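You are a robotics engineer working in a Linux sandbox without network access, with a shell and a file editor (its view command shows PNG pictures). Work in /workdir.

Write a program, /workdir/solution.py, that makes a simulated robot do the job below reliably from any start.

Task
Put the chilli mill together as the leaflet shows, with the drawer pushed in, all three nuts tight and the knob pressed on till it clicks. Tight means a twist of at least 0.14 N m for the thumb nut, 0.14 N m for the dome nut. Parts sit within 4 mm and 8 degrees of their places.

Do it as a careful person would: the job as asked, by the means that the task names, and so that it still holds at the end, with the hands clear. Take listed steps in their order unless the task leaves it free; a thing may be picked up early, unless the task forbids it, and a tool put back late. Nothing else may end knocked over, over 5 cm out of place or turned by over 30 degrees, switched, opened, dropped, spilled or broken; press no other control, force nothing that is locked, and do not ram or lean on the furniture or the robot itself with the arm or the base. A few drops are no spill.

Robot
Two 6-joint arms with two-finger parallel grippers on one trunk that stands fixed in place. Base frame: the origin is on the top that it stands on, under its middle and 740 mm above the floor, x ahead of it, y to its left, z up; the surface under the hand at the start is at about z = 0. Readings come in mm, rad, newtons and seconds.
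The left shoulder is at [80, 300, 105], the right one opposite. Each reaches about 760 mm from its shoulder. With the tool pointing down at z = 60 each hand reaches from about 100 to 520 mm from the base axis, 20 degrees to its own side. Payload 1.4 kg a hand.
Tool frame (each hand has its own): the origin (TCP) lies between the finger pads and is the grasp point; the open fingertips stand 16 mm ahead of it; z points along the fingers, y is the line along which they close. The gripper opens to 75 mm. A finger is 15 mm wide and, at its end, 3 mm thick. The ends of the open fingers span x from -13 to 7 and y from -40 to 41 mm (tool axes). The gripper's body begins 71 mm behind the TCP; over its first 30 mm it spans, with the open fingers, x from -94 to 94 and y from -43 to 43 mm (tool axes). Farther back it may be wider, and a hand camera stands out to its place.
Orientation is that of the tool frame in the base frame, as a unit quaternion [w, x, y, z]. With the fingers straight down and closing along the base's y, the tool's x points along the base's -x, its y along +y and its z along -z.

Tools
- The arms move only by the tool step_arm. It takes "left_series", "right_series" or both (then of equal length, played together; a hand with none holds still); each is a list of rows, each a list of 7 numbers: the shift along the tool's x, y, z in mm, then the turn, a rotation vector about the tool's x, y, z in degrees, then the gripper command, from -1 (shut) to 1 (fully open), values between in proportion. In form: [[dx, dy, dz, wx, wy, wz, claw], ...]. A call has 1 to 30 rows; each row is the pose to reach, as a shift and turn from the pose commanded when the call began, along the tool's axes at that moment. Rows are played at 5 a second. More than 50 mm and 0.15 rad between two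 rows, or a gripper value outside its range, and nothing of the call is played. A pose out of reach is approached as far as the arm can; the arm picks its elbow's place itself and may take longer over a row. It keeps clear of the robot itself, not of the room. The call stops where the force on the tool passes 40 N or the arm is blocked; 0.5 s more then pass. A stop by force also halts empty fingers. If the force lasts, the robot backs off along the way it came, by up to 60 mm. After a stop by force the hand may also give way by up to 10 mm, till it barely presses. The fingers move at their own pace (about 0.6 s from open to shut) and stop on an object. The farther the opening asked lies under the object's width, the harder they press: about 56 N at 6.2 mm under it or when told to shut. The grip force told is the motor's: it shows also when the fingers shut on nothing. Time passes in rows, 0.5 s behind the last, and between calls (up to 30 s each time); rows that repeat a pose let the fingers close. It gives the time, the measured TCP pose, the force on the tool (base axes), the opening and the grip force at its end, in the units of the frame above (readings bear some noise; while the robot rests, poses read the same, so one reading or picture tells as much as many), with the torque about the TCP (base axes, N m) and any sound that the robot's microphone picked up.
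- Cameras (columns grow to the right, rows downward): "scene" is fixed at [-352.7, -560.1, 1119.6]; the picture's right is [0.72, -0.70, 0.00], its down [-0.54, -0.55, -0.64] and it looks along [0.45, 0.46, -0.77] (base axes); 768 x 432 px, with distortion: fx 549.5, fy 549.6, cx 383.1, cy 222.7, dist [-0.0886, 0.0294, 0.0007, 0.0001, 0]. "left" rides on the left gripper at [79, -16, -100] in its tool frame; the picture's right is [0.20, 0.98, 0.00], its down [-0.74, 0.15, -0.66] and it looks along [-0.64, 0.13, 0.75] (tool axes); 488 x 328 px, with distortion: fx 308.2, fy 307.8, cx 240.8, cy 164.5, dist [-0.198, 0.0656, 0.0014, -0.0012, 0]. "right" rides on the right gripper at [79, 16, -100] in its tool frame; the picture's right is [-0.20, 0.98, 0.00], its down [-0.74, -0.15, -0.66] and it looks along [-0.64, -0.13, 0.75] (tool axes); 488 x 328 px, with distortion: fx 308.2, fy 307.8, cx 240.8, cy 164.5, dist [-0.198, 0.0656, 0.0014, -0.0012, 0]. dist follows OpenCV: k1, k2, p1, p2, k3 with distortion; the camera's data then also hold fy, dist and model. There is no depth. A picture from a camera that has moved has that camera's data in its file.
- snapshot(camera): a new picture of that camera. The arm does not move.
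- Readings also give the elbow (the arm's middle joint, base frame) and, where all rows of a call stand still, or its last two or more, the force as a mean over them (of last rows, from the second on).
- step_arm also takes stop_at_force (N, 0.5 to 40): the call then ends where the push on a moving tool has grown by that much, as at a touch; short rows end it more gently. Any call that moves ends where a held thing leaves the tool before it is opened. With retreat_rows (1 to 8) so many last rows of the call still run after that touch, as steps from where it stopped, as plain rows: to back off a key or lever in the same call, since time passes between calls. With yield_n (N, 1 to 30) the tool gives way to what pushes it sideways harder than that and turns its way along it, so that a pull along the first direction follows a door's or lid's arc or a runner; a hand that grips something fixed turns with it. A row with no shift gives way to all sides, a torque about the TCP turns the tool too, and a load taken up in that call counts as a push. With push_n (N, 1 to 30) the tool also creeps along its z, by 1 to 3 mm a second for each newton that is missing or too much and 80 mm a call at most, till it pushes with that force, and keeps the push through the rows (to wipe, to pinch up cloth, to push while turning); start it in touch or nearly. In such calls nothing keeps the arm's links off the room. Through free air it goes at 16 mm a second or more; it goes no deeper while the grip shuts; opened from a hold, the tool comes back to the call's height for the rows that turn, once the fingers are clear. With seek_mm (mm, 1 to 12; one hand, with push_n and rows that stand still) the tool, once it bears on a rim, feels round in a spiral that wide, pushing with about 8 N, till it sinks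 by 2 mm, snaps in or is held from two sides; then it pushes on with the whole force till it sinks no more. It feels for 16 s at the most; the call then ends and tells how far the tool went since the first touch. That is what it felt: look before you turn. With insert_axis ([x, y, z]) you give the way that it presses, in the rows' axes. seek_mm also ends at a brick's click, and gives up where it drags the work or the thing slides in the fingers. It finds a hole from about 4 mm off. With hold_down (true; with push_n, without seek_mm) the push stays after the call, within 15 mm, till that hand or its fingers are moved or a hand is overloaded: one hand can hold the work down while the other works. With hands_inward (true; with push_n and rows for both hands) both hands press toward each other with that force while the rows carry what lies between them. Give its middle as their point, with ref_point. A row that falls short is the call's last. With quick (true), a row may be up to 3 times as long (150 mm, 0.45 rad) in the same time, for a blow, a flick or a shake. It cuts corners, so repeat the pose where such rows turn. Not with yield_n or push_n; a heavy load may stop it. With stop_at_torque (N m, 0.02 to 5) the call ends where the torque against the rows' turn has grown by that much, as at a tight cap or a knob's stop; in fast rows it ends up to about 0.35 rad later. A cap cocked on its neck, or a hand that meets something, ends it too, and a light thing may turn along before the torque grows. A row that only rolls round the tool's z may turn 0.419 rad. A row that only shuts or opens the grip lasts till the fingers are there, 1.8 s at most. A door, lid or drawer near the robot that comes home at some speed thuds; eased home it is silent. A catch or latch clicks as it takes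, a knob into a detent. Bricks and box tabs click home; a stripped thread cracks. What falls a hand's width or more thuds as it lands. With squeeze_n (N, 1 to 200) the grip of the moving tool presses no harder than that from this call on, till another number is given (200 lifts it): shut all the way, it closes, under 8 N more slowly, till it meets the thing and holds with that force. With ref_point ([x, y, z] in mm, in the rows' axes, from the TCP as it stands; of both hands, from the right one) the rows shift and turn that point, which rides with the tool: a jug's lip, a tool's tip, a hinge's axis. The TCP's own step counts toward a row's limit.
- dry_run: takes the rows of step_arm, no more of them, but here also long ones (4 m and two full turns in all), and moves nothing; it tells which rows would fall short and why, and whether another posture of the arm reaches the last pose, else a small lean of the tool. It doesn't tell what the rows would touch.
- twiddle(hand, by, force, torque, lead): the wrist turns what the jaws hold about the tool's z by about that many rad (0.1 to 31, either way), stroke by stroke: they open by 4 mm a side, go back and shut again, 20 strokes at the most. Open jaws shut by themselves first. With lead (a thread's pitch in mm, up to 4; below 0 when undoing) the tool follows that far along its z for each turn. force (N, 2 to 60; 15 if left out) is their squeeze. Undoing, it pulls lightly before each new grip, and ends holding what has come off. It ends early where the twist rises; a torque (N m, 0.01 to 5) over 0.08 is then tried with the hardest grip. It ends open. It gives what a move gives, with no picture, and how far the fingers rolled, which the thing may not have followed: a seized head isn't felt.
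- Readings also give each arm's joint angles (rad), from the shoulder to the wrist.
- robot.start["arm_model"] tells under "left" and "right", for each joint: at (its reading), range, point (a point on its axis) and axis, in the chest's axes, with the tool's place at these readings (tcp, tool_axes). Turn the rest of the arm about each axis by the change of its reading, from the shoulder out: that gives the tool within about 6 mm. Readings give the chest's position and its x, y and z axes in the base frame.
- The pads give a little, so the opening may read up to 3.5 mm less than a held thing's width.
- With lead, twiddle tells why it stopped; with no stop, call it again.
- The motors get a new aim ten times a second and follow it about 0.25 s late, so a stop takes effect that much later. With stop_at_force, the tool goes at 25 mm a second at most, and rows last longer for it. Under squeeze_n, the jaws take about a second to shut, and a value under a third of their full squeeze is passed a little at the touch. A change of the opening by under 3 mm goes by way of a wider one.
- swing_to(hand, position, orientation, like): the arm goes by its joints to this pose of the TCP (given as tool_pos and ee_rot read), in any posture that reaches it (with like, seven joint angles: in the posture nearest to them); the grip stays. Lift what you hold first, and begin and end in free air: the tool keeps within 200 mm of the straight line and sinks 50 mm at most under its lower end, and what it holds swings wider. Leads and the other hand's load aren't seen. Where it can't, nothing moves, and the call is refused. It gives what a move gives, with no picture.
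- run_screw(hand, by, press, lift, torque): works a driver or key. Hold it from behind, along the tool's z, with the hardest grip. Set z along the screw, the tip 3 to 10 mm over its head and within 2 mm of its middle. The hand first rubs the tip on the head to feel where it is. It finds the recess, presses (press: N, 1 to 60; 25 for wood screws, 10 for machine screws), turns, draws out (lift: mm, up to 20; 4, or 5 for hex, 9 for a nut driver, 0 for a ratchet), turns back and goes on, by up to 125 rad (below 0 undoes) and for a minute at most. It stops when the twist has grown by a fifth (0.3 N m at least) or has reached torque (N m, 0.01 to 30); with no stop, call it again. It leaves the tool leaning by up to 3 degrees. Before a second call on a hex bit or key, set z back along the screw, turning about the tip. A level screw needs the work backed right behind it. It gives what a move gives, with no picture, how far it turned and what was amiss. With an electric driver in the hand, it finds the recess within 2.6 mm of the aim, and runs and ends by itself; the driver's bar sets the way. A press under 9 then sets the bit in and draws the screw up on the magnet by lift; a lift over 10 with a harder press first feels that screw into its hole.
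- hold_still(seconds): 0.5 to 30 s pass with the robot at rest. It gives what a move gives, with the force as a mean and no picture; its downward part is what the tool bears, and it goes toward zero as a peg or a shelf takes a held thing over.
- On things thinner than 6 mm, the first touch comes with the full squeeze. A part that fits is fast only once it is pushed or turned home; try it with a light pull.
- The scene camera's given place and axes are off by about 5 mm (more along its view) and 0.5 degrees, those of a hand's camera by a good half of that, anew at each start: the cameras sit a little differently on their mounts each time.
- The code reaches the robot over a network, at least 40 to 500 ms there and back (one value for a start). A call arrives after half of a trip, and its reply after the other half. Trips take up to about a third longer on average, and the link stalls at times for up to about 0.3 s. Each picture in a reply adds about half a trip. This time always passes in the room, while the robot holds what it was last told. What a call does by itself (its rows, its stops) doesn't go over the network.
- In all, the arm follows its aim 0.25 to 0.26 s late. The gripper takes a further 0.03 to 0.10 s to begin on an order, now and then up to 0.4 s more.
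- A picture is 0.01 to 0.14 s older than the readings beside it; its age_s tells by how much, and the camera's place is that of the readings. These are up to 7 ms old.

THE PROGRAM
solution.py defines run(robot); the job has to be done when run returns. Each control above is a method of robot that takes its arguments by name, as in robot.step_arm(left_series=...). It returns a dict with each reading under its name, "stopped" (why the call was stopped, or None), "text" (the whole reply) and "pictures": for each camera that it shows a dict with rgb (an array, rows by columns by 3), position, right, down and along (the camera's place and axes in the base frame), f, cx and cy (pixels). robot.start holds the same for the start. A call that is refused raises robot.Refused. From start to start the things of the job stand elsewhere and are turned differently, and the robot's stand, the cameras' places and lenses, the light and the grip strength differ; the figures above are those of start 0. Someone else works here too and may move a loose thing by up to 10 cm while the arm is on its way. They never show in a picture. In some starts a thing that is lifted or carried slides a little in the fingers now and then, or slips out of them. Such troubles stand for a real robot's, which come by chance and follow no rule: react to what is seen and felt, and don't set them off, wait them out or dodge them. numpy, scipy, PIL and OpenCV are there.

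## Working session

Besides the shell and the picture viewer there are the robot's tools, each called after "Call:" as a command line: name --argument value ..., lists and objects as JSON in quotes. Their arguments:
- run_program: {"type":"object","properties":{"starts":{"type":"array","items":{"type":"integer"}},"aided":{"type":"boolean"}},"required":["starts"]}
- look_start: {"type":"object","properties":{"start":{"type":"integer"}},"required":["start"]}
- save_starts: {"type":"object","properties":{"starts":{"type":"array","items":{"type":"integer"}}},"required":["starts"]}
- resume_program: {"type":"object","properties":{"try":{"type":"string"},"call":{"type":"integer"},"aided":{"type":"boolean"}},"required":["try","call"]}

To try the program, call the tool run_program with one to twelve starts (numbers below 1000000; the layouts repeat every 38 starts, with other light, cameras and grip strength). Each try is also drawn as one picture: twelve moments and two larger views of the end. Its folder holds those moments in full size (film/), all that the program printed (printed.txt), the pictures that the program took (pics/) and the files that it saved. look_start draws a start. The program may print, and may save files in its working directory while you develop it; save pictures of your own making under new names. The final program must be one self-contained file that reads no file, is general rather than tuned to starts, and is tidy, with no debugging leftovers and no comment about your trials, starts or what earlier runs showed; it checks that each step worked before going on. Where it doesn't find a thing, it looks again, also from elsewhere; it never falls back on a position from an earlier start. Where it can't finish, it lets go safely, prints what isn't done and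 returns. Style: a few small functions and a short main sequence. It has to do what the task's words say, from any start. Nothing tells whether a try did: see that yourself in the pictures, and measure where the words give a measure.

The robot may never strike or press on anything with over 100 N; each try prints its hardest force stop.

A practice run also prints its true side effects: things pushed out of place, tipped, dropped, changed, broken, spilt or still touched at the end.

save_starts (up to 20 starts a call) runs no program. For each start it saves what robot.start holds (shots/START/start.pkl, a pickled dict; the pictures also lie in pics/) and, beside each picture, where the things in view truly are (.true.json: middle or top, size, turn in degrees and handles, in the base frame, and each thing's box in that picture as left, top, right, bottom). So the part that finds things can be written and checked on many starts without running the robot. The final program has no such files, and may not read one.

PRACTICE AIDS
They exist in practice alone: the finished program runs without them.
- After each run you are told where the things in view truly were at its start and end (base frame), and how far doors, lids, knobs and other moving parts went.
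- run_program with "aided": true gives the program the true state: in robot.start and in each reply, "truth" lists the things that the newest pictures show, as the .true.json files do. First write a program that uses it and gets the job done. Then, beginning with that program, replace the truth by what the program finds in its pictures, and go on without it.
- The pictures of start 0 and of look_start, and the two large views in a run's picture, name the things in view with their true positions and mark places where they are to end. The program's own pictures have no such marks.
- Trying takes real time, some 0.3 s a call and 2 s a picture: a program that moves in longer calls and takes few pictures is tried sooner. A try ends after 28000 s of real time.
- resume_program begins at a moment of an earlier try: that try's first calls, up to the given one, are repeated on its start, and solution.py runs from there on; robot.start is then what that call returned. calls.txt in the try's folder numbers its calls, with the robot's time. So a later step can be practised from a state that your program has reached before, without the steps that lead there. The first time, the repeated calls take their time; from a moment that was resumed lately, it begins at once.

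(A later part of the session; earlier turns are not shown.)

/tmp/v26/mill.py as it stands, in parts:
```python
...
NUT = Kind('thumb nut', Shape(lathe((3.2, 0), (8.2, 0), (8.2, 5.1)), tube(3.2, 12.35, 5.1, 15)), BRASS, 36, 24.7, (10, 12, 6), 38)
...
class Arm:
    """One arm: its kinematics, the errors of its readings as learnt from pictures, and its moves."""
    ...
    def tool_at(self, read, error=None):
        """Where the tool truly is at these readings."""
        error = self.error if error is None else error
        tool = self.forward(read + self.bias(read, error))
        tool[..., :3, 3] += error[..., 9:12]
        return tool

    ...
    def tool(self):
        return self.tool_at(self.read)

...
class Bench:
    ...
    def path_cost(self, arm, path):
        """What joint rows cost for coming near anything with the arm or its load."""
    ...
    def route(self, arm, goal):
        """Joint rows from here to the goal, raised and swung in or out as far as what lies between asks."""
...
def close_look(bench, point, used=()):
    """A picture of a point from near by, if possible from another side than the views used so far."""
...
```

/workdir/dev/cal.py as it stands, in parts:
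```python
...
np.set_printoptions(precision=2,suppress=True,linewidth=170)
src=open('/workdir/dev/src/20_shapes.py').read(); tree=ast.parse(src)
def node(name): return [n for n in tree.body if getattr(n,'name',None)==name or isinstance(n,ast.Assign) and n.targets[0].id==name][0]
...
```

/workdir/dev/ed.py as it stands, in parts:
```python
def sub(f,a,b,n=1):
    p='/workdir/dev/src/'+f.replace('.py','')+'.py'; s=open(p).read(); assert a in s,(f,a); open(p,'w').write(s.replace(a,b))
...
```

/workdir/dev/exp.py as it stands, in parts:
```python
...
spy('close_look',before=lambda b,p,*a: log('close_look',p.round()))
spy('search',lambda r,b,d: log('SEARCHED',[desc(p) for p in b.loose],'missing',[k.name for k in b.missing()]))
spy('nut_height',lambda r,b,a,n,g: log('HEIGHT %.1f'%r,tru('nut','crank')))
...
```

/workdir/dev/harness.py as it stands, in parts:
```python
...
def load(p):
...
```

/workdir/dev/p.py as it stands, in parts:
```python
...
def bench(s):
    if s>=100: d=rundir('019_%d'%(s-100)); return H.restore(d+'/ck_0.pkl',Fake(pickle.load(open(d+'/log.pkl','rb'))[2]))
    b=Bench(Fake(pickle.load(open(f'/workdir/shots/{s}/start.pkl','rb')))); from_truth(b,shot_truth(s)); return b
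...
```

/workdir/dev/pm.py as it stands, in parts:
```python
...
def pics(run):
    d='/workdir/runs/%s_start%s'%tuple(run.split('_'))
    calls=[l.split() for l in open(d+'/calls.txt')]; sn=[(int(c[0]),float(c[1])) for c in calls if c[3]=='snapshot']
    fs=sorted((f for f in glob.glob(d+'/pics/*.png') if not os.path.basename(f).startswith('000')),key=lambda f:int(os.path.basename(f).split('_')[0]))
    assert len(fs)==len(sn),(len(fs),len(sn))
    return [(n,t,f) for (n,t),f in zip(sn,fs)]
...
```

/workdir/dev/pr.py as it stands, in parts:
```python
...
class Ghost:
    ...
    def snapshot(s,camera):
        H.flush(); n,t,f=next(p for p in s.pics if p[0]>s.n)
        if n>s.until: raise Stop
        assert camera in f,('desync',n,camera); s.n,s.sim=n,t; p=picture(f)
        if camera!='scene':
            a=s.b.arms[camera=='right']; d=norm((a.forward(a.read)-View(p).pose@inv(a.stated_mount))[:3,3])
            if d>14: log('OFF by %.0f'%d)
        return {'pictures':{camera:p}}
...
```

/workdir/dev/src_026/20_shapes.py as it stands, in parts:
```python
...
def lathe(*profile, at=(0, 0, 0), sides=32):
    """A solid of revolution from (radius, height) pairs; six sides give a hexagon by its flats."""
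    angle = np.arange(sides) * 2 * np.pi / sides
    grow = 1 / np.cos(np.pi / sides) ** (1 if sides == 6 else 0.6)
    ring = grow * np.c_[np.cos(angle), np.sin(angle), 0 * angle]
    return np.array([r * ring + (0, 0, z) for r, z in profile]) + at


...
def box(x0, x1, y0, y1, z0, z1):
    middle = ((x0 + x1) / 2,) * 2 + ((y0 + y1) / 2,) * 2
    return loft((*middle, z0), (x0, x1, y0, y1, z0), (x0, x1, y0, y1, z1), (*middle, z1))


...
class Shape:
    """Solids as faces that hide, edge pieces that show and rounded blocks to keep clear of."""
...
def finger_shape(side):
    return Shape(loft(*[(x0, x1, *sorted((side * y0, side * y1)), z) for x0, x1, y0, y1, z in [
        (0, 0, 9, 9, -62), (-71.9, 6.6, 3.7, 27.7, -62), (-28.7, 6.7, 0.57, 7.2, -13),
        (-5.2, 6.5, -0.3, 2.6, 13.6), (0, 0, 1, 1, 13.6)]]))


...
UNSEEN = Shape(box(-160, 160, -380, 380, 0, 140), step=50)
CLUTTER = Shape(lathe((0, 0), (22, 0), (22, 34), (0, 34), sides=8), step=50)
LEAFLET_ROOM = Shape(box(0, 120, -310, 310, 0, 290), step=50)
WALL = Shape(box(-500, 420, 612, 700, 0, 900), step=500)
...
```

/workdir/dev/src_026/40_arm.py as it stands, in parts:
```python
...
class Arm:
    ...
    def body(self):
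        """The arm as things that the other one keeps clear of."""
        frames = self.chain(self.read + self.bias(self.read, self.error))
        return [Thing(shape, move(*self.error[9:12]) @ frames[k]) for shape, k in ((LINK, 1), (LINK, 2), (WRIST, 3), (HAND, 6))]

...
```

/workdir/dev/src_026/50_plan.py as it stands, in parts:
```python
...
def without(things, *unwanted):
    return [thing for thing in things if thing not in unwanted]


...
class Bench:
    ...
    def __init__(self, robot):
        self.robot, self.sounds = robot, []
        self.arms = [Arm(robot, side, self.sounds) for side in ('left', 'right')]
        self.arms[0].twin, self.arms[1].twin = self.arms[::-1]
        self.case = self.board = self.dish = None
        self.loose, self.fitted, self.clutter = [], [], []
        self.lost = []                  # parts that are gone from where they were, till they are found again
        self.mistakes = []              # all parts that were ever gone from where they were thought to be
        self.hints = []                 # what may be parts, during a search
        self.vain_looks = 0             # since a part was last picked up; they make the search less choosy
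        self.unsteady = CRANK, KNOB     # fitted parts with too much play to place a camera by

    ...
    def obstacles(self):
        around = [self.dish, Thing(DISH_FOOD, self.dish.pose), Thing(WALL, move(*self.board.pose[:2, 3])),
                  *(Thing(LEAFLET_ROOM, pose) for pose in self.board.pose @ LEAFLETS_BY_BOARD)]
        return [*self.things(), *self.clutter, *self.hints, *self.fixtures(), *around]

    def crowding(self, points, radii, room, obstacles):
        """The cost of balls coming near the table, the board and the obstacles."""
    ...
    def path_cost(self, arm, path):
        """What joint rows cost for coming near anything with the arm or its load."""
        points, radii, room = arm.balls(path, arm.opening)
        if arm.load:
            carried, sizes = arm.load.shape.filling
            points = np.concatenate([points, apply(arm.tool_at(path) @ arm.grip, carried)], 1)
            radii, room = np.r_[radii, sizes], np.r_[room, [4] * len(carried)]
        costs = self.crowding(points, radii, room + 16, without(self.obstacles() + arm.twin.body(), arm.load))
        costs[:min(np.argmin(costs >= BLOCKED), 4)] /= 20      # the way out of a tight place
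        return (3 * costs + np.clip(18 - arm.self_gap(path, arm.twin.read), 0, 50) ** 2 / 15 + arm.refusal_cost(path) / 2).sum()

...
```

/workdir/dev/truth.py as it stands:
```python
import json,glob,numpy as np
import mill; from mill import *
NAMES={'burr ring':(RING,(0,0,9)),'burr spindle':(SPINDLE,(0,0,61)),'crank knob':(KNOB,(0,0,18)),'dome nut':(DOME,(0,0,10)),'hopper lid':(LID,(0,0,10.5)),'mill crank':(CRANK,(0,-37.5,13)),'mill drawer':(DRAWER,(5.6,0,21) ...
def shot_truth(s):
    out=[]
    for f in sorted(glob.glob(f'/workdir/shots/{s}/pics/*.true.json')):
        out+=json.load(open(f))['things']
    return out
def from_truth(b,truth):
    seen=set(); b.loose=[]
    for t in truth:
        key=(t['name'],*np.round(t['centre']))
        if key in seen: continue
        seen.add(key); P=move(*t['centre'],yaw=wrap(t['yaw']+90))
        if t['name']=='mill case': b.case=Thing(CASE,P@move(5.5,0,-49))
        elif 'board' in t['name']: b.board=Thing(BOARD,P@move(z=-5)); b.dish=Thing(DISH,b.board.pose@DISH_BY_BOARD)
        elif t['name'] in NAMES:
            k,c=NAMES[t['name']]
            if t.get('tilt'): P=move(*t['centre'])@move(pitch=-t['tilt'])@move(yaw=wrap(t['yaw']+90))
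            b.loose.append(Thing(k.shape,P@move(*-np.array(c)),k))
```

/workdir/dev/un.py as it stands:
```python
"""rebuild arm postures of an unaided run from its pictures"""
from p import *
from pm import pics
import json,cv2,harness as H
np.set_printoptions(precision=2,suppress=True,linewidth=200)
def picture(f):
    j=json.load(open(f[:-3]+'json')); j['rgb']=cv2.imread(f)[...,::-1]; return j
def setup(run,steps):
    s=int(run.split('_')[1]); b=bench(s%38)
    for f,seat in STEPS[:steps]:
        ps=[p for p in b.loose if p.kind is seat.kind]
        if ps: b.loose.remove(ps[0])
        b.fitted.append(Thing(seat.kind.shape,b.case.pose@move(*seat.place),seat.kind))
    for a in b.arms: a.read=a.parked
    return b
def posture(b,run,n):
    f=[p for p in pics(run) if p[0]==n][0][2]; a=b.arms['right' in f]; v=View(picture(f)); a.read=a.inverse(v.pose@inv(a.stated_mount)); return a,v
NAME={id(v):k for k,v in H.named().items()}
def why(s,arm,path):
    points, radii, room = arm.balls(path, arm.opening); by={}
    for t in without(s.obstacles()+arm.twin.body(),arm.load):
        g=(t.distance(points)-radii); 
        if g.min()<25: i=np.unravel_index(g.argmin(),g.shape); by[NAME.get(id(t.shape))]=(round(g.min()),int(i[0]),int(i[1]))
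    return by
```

View /tmp/a.png

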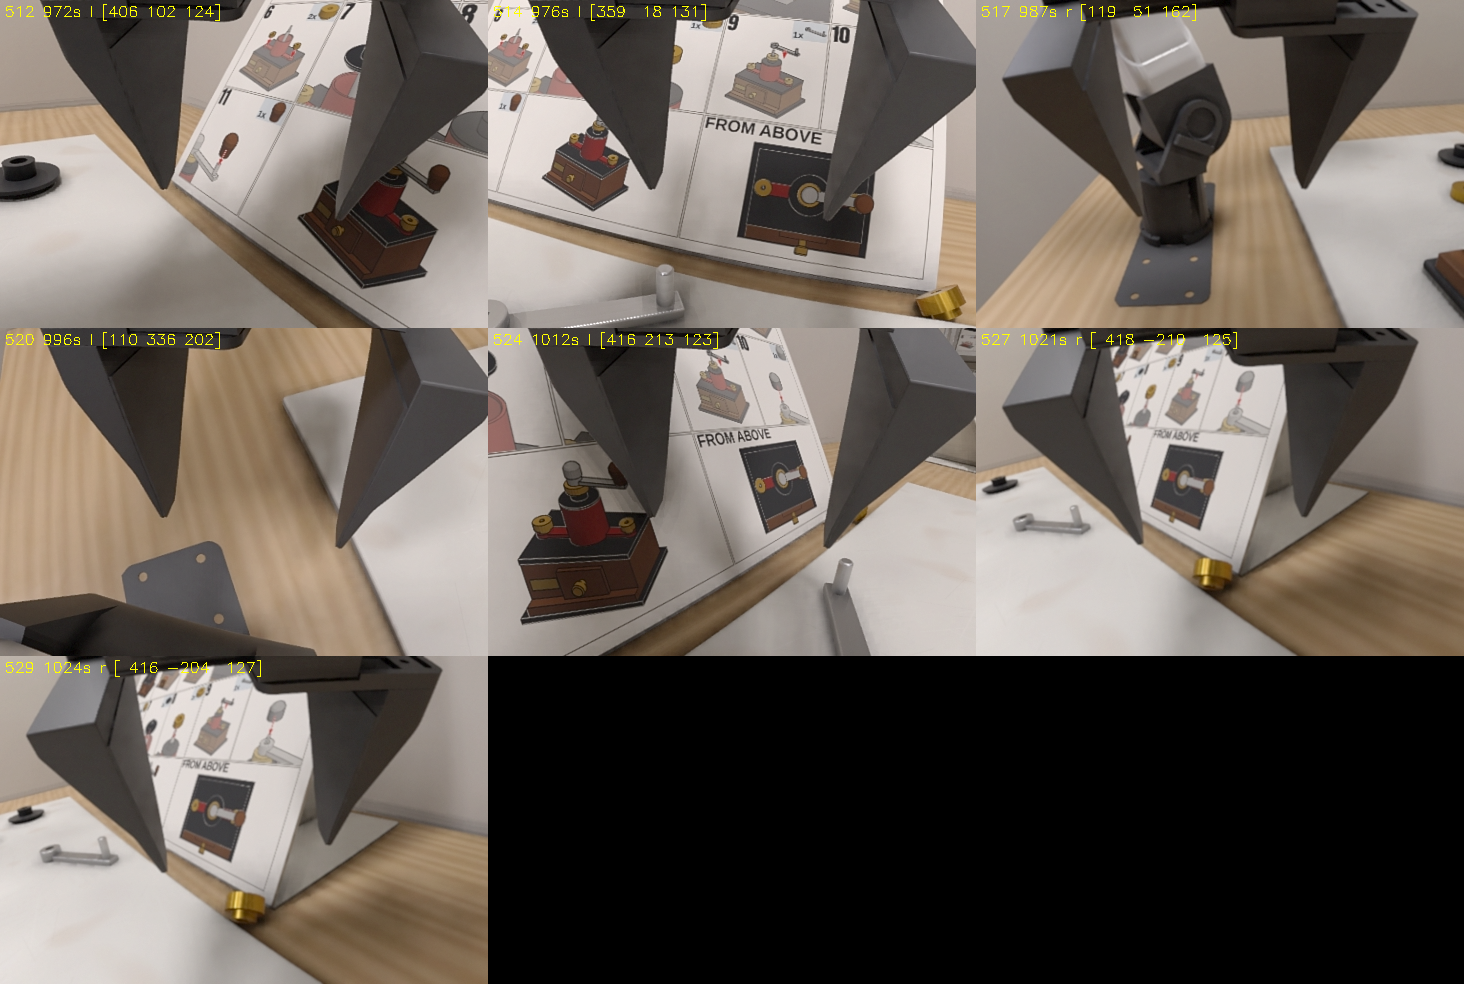

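```bash
cd /workdir/dev; python pm.py 026_200 371-380 398-426 534-549; tail -3 /tmp/pr_026_200/out.txt | cut -c1-200
```

```text
[13 47s]    identify [424. 383.  19.] False -> lid [412. 363.  21.] lean 5 0.69
[13 47s]    identify [356. 291.  19.] False -> spacer ring [354. 283.  15.] lean 2 0.61
[13 47s]    identify [468.  67.  19.] False -> crank [450. 101.  23.] lean 1 0.54
```

View /tmp/a.png

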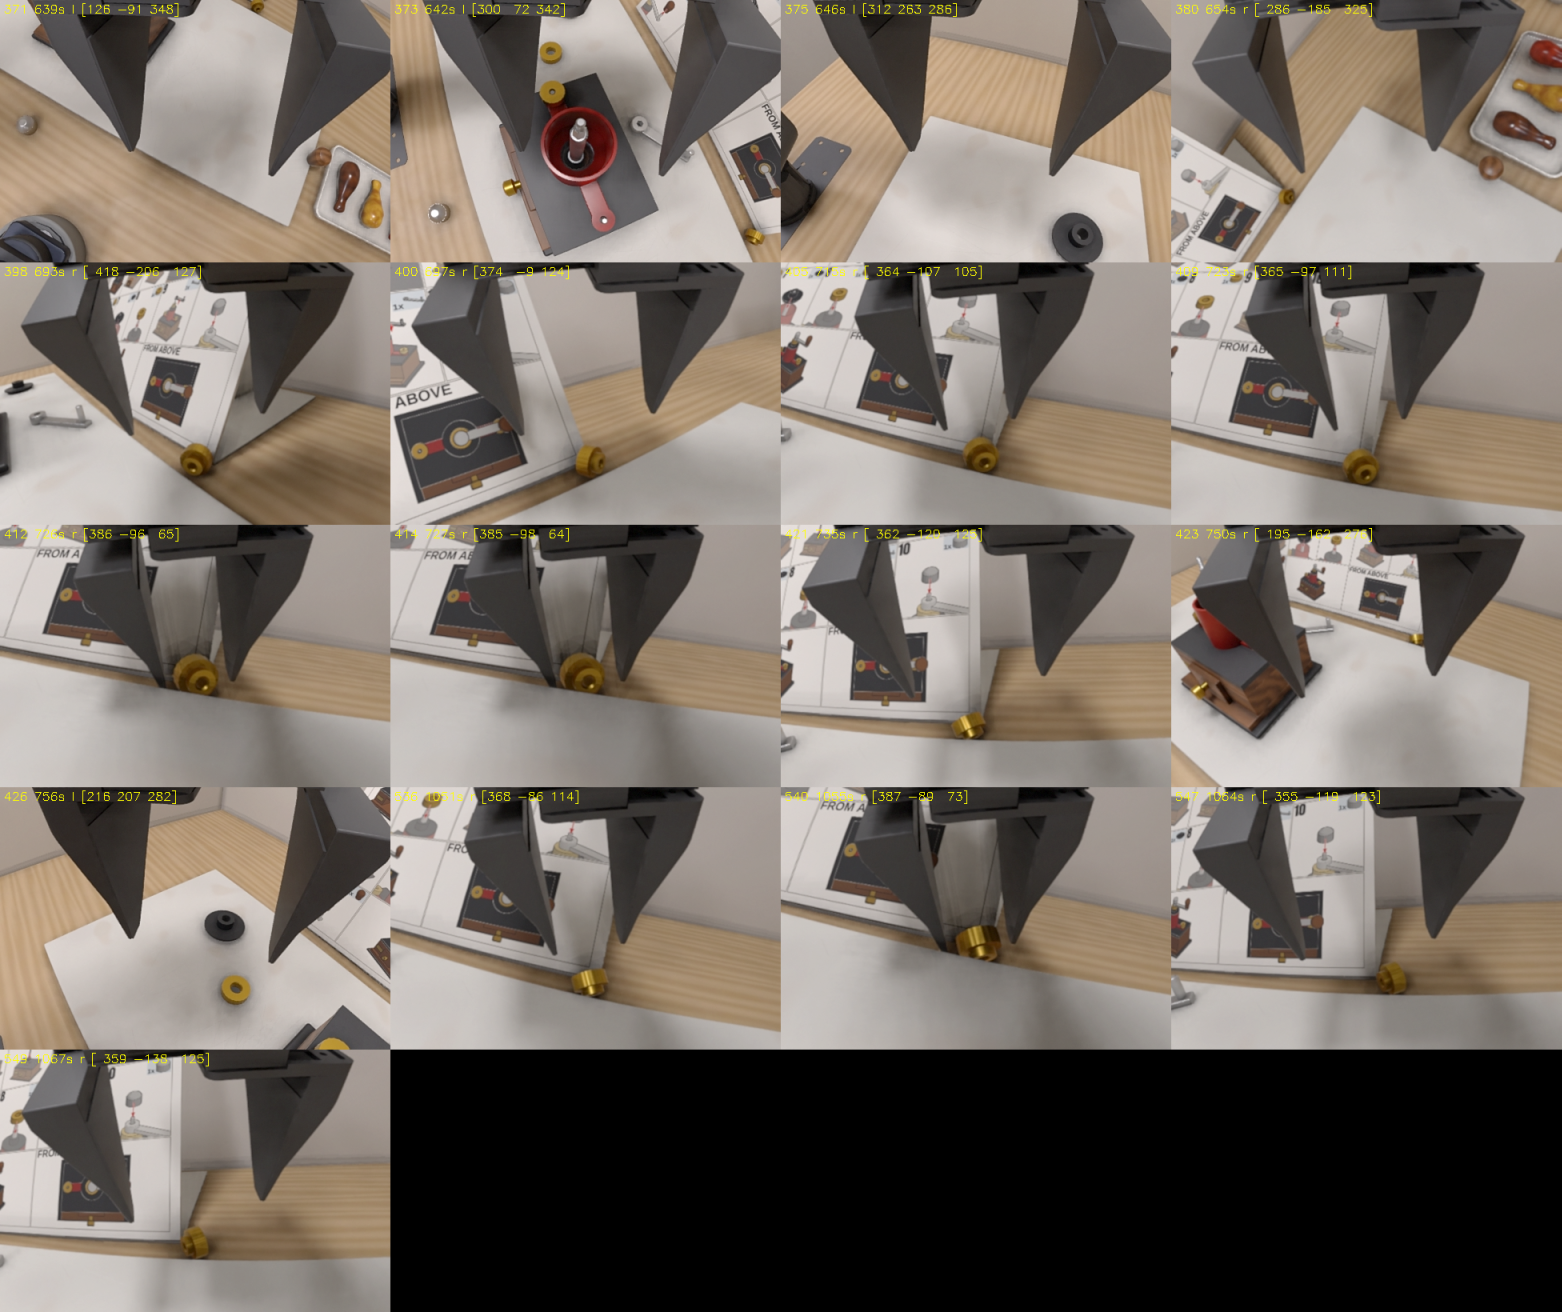

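```bash
cd /workdir/dev; cat > /tmp/fp.py <<'EOF'
import sys; sys.path.insert(0,'/workdir/dev')
from truth import *
import re,glob
n=0
for d in sorted(glob.glob('/workdir/runs/02[2345]_start*')):
    try: txt=open(d+'/out.txt').read()
    except OSError: continue
    if 'DONE survey' not in txt: continue
    n+=1
    s=int(d.split('start')[1]); T=[(NAMES[t['name']][0].name,np.array(t['centre'])) for t in shot_truth(s%38) if t['name'] in NAMES]
    txt=txt[:txt.index('DONE survey')]; fin=[(m[1],np.array(m[2].split(),float)) for m in re.finditer(r"'([a-z ]+) \[([^\]]+)\]",txt[txt.rindex('SEARCHED'):])]
    bad=[]
    for m in re.finditer(r'\[(\d+) \d+s\]\s+identify .* -> ([a-z ]+) \[([^\]]+)\] lean (\d+) ([\d.]+)',txt):
        p=np.array(m[3].split(),float)
        if float(m[5])>.5 and not any(k==m[2] and norm(c-p)<35 for k,c in T): bad.append((m[1],m[2],p.astype(int).tolist(),m[5],'KEPT' if any(k==m[2] and norm(c-p)<15 for k,c in fin) else '', 'fin' if any(k==m[2] and norm(c-p)<15 for k,c in fin) and not any(k==m[2] for k,c in T) else ''))
    print(d[-12:],'%s s'%re.findall(r'\[\d+ (\d+)s\]',txt)[-1],re.findall(r'NOT TRACKED (.*)',txt),[b for b in bad if not b[-1]])
EOF
python /tmp/fp.py | cut -c1-260; tail -1 /tmp/pr_026_200/out.txt | cut -c1-200
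```

```text
022_start103 103 s [] [('10', 'dome nut', [116, 607, 10], '0.51', '', '')]
022_start107 100 s [] []
022_start113 142 s [] []
/022_start42 102 s [] []
/022_start47 82 s [] []
/022_start48 256 s ['lid'] [('21', 'dome nut', [267, 310, 20], '0.51', '', '')]
/022_start50 92 s [] [('16', 'dome nut', [215, -281, 20], '0.52', '', '')]
/022_start62 157 s [] [('13', 'burr ring', [316, 69, 98], '0.63', 'KEPT', '')]
/022_start66 57 s [] []
/022_start71 215 s [] [('36', 'dome nut', [442, 7, 23], '0.59', '', '')]
/022_start77 138 s [] [('13', 'burr ring', [257, 7, 100], '0.56', 'KEPT', '')]
/022_start89 157 s [] []
s/023_start0 332 s ['spacer ring', 'spacer ring'] [('19', 'thumb nut', [350, -186, 18], '0.82', 'KEPT', '')]
s/023_start1 342 s [] []
/023_start10 126 s [] []
/023_start11 82 s [] []
s/023_start2 128 s [] []
s/023_start3 138 s ['burr ring'] []
s/023_start4 177 s [] []
s/023_start5 279 s [] [('91', 'thumb nut', [300, -438, 9], '0.51', 'KEPT', ''), ('94', 'thumb nut', [300, -438, 9], '0.51', 'KEPT', ''), ('97', 'thumb nut', [301, -437, 10], '0.56', 'KEPT', '')]
s/023_start6 102 s [] []
s/023_start7 149 s [] []
s/023_start8 180 s [] []
s/023_start9 81 s ['dome nut'] []
024_start114 161 s [] [('15', 'thumb nut', [355, -183, 17], '0.76', 'KEPT', '')]
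024_start117 146 s [] []
024_start120 77 s [] []
024_start122 463 s ['spacer ring', 'spacer ring', 'spacer ring', 'spacer ring', 'spacer ring'] []
024_start125 172 s [] []
024_start128 115 s [] []
024_start131 412 s ['hopper', 'hopper', 'hopper'] []
024_start137 199 s [] []
024_start139 194 s [] []
024_start146 188 s [] []
024_start148 100 s [] []
024_start150 174 s [] []
025_start160 134 s [] []
025_start163 128 s [] []
025_start169 133 s [] []
025_start170 78 s [] []
025_start171 72 s [] []
025_start178 69 s [] []
025_start179 158 s [] []
025_start180 115 s [] []
025_start181 104 s [] []
025_start183 337 s [] [('13', 'dome nut', [390, 150, 20], '0.68', '', ''), ('70', 'dome nut', [168, -445, 10], '0.54', '', ''), ('86', 'dome nut', [520, 233, 13], '0.51', '', '')]
025_start186 72 s [] []
025_start188 86 s [] []
[33 105s] CHECKPOINT end
```

```bash
cd /workdir/dev; cat /tmp/pr200.txt; grep -v '   fit\|sight' /tmp/pr_026_200/out.txt | cut -c1-300 | tail -30; python -c "
from pm import pics
print([(p[0],p[2].split('_')[-1][0]) for p in pics('026_200') if p[0]<80])"
```

```text
('desync', 36, 'right')
[20 77s]    identify [200. 222.  19.] False -> burr ring [189. 215.  19.] lean 1 0.46
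[20 77s] recognise 4 left; missing ['burr ring', 'thumb nut', 'dome nut', 'knob']
[20 77s] route right 15 rows to [ 262. -412.  264.] cost 0.0 {} self 95
[20 77s] CHECKPOINT r20
[20 77s] route left 5 rows to [312. 340. 181.] cost 0.0 {} self 134
[20 77s] CHECKPOINT r20
[23 86s] recognise 0 left; missing ['burr ring', 'thumb nut', 'dome nut', 'knob']
[23 86s] route right 8 rows to [ 314. -286.  211.] cost 0.0 {} self 94
[23 86s] CHECKPOINT r23
[25 89s]    identify [ 297. -257.   19.] False -> knob [ 298. -268.   27.] lean 2 0.56
[25 89s] recognise 0 left; missing ['burr ring', 'thumb nut', 'dome nut']
[25 89s] route left 5 rows to [332. 187. 216.] cost 0.0 {} self 134
[25 89s] CHECKPOINT r25
[27 93s]    identify [132. 114.   9.] False -> dome nut [136. 117.  10.] lean 1 0.77
[27 93s] recognise 2 left; missing ['burr ring', 'thumb nut']
[27 93s] route left 13 rows to [ 95.  41. 213.] cost 0.0 {} self 97
[27 93s] CHECKPOINT r27
[29 98s] recognise 0 left; missing ['burr ring', 'thumb nut']
[29 98s] route left 12 rows to [256. 419. 177.] cost 0.0 {} self 130
[29 98s] CHECKPOINT r29
[31 102s] recognise 0 left; missing ['burr ring', 'thumb nut']
[31 102s] route right 12 rows to [ 346. -198.  182.] cost 0.0 {} self 106
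[31 102s] CHECKPOINT r31
[33 105s] OFF by 132
[33 105s]    identify [473. -33.  19.] False -> thumb nut [480. -28.  18.] lean 1 0.60
[33 105s] recognise 0 left; missing ['burr ring']
[33 105s] route right 1 rows to [ 258. -113.  221.] cost 0.0 {} self 148
[33 105s] CHECKPOINT r33
[33 105s] ('desync', 36, 'right')
[33 105s] CHECKPOINT end
[(7, 's'), (10, 'l'), (13, 'r'), (16, 'l'), (18, 'r'), (20, 'r'), (23, 'l'), (25, 'r'), (27, 'l'), (29, 'l'), (31, 'l'), (33, 'r'), (36, 'l'), (40, 'l'), (45, 'l'), (48, 'l'), (50, 'l'), (54, 'l'), (58, 'l'), (66, 'l'), (68, 'l'), (71, 'l'), (73, 'l'), (76, 'l'), (79, 'l')]
```

```bash
cd /workdir/dev; cat > /tmp/c3.py <<'EOF'
import sys; sys.path.insert(0,'/workdir/dev'); sys.path.insert(0,'/tmp/v26')
import mill
from un import *
print(mill.__file__)
run='026_200'; b=setup(run,5); b.loose=[p for p in b.loose if p.kind is not NUT]
for n in (514,517,520,524,527):
    a,v=posture(b,run,n); print(n,a.side,np.degrees(a.read).round(),a.tool[:3,3].round(),a.tool[:3,2])
    if n in(514,517): a.read=a.parked
a,v=posture(b,run,520); b.arms[1].read=b.arms[1].parked
def go(bench,arm,joints):
    if arm.side=='right': print('  right');  return
    p=bench.route(arm,joints); print('  ',arm.side,len(p),np.degrees(joints).round(),'cost %.1f'%bench.path_cost(arm,p),why(bench,arm,p))
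    print('     ',' '.join('%d,%d,%d'%tuple(x) for x in arm.tool_at(p)[::3,:3,3]))
mill.go=go; mill.look=lambda *a:0; Arm.set_opening=lambda *a:0
for pt in [(45,-182,9),(60,-200,9),(100,-190,9),(90,-60,9),(60,-100,9),(515,-100,9),(515,0,9),(515,100,9)]:
    print(pt)
    try: close_look(b,np.array(pt,float))
    except Trouble as e: print(e)
print(np.degrees(a.limits))
EOF
python /tmp/c3.py
```

```text
/tmp/v26/mill.py
514 left [-35. -58.  60.  60. -16. -35.] [476.  39.  85.] [ 0.52 -0.02 -0.85]
517 right [ 82. -60.  58.  65.  -8. -15.] [117. 170. 109.] [-0.07  0.46 -0.88]
520 left [  60. -102.  116.   92.    1.   -4.] [116. 387.  84.] [-0.12 -0.25 -0.96]
524 left [-18. -60.  66.  60.  20.  34.] [495. 122.  77.] [ 0.27 -0.44 -0.86]
527 right [ 19. -58.  62.  63. -18. -35.] [ 493. -117.   74.] [ 0.24  0.42 -0.88]
(45, -182, 9)
   left 37 [-86. -65.  74.  56.  16.  30.] cost 1.2 {'LINK': (22, 34, 72)}
      120,394,100 125,404,158 116,387,218 163,387,242 218,367,261 270,322,273 308,253,279 322,162,279 302,61,271 243,-35,257 146,-114,237 64,-159,186 63,-149,73
(60, -200, 9)
   left 38 [-88. -65.  73.  52.   6.  10.] cost 15.6 {'MAST_FOOT': (19, 37, 87), 'MAST': (19, 8, 92), 'ARM_FOOT': (18, 9, 6), 'LINK': (23, 36, 98)}
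      118,391,102 117,390,159 99,360,176 81,334,170 112,342,200 156,335,224 205,304,241 245,243,248 259,155,244 233,55,229 160,-37,201 65,-111,172 66,-167,112
(100, -190, 9)
   left 35 [-77. -53.  54.  74.  27.  60.] cost 0.2 {'LINK': (21, 32, 72)}
      128,407,109 167,439,173 229,432,184 293,402,192 351,347,197 393,270,199 413,176,198 404,70,195 361,-35,189 285,-131,182 178,-206,173 133,-192,106
(90, -60, 9)
  right
(60, -100, 9)
  right
(515, -100, 9)
  right
(515, 0, 9)
  right
(515, 100, 9)
   left 21 [-17. -60.  65.  61.  20.  39.] cost 14.3 {'LEAFLET_ROOM': (9, 20, 0)}
      115,386,119 174,412,125 246,415,129 324,391,130 398,338,128 457,256,125 493,151,120
[[-160.5  -177.99   14.32  -74.25  -88.   -118.  ]
 [ 160.5    28.01  161.24  101.75   88.    118.  ]]
```

```bash
cd /workdir; cat > solution.py <<'EOF'
def run(robot):
    print(robot.start['text'])
    for c in ('scene','left','right'): robot.snapshot(camera=c)
EOF
```

```text
(no output)
```

Call:
resume_program --try "026_start200" --call 521

```text
start 200: the program ran to its end; ended at 1003 s after 3 calls; force stops 0; side effects: ml spindle is still touched; picture: runs/028_start200/film.png
truly, at the start (base frame, mm): mill drawer middle [243.0, 469.0, 31.0], turned 123.0 degrees; burr spindle middle [395.0, 255.0, 71.0], turned -90.0 degrees; burr ring middle [177.0, 215.0, 19.0], turned 143.0 degrees; mill hopper middle [185.0, -144.0, 39.0], turned -142.0 degrees; hopper lid middle [403.0, 367.0, 21.0], turned 37.0 degrees; spacer ring middle [344.0, 283.0, 16.0], turned 29.0 degrees; mill crank middle [441.0, 101.0, 23.0], turned -55.0 degrees; thumb nut middle [476.0, -141.0, 18.0], turned 143.0 degrees; thumb nut middle [469.0, -28.0, 18.0], turned -2.0 degrees; dome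 nut middle [126.0, 117.0, 10.0], turned -47.0 degrees; crank knob middle [284.0, -269.0, 28.0], turned 143.0 degrees; brown drumette middle [270.0, -338.0, 18.0], turned -176.0 degrees; mill case middle [310.0, 110.0, 59.0], turned -90.0 degrees; yellow drumette middle [270.0, -399.0, 19.0], turned -2.0 degrees; oblong dish middle [270.0, -400.0, 6.0], turned 180.0 degrees; white prep board middle [335.0, 110.0, 5.0], turned -90.0 degrees
truly, at the end (base frame, mm): mill drawer middle [251.0, -28.0, 74.0], turned -134.0 degrees; burr spindle middle [239.0, -69.0, 151.0], turned 162.0 degrees; mill hopper middle [257.0, -58.0, 138.0], turned -134.0 degrees; hopper lid middle [403.0, 367.0, 21.0], turned 37.0 degrees; spacer ring middle [344.0, 283.0, 16.0], turned 29.0 degrees; mill crank middle [441.0, 101.0, 23.0], turned -55.0 degrees; thumb nut middle [304.0, -8.0, 140.0], turned -45.0 degrees; thumb nut middle [437.0, -5.0, 22.0], turned 97.0 degrees; mill case middle [265.0, -42.0, 80.0], turned -134.0 degrees; yellow drumette middle [270.0, -399.0, 19.0], turned -2.0 degrees; red drumette middle [270.0, -462.0, 18.0], turned 176.0 degrees; brown drumette middle [270.0, -338.0, 18.0], turned -176.0 degrees; oblong dish middle [270.0, -400.0, 6.0], turned 180.0 degrees; white prep board middle [335.0, 110.0, 5.0], turned -90.0 degrees; dip tub middle [310.0, -600.0, 17.0], turned -90.0 degrees; leaflet middle [617.0, 126.0, 133.0], turned -89.0 degrees
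time: 1002.8
left_tool_pos: [244.5, -77.6, 223.7]
left_ee_rot: [0.282, 0.575, 0.762, -0.097]
left_contact_force: [7.8, 8.4, 6.7]
left_wrist_torque: [0.16, 0.01, -0.05]
left_width: 73.8
left_gripper_force: 0.0
left_joint angles: [1.176, 0.243, 0.0, 1.229, 1.073, 1.682, -0.152]
left_elbow: [90.8, 220.6, 359.2]
right_tool_pos: [246.1, -413.2, 260.6]
right_ee_rot: [0.211, 0.263, 0.939, -0.063]
right_contact_force: [-0.2, 1.2, -0.2]
right_wrist_torque: [-0.06, -0.03, -0.04]
right_width: 75.2
right_gripper_force: 0.0
right_joint angles: [-0.538, -0.293, 0.0, 1.52, 1.47, 1.583, 0.007]
right_elbow: [13.6, -268.5, 358.5]
left joints allow a turn about the tool's z of: [1.92, -2.269]
chest position: [-0.1, 0.0, 104.9]
chest axes: [[1.0, 0.0, 0.0], [0.0, 1.0, 0.0], [0.0, 0.0, 1.0]]
```

```bash
cp /tmp/v26/mill.py /workdir/solution.py; ls /workdir/runs | tail -2
```

```text
026_start201
028_start200
```

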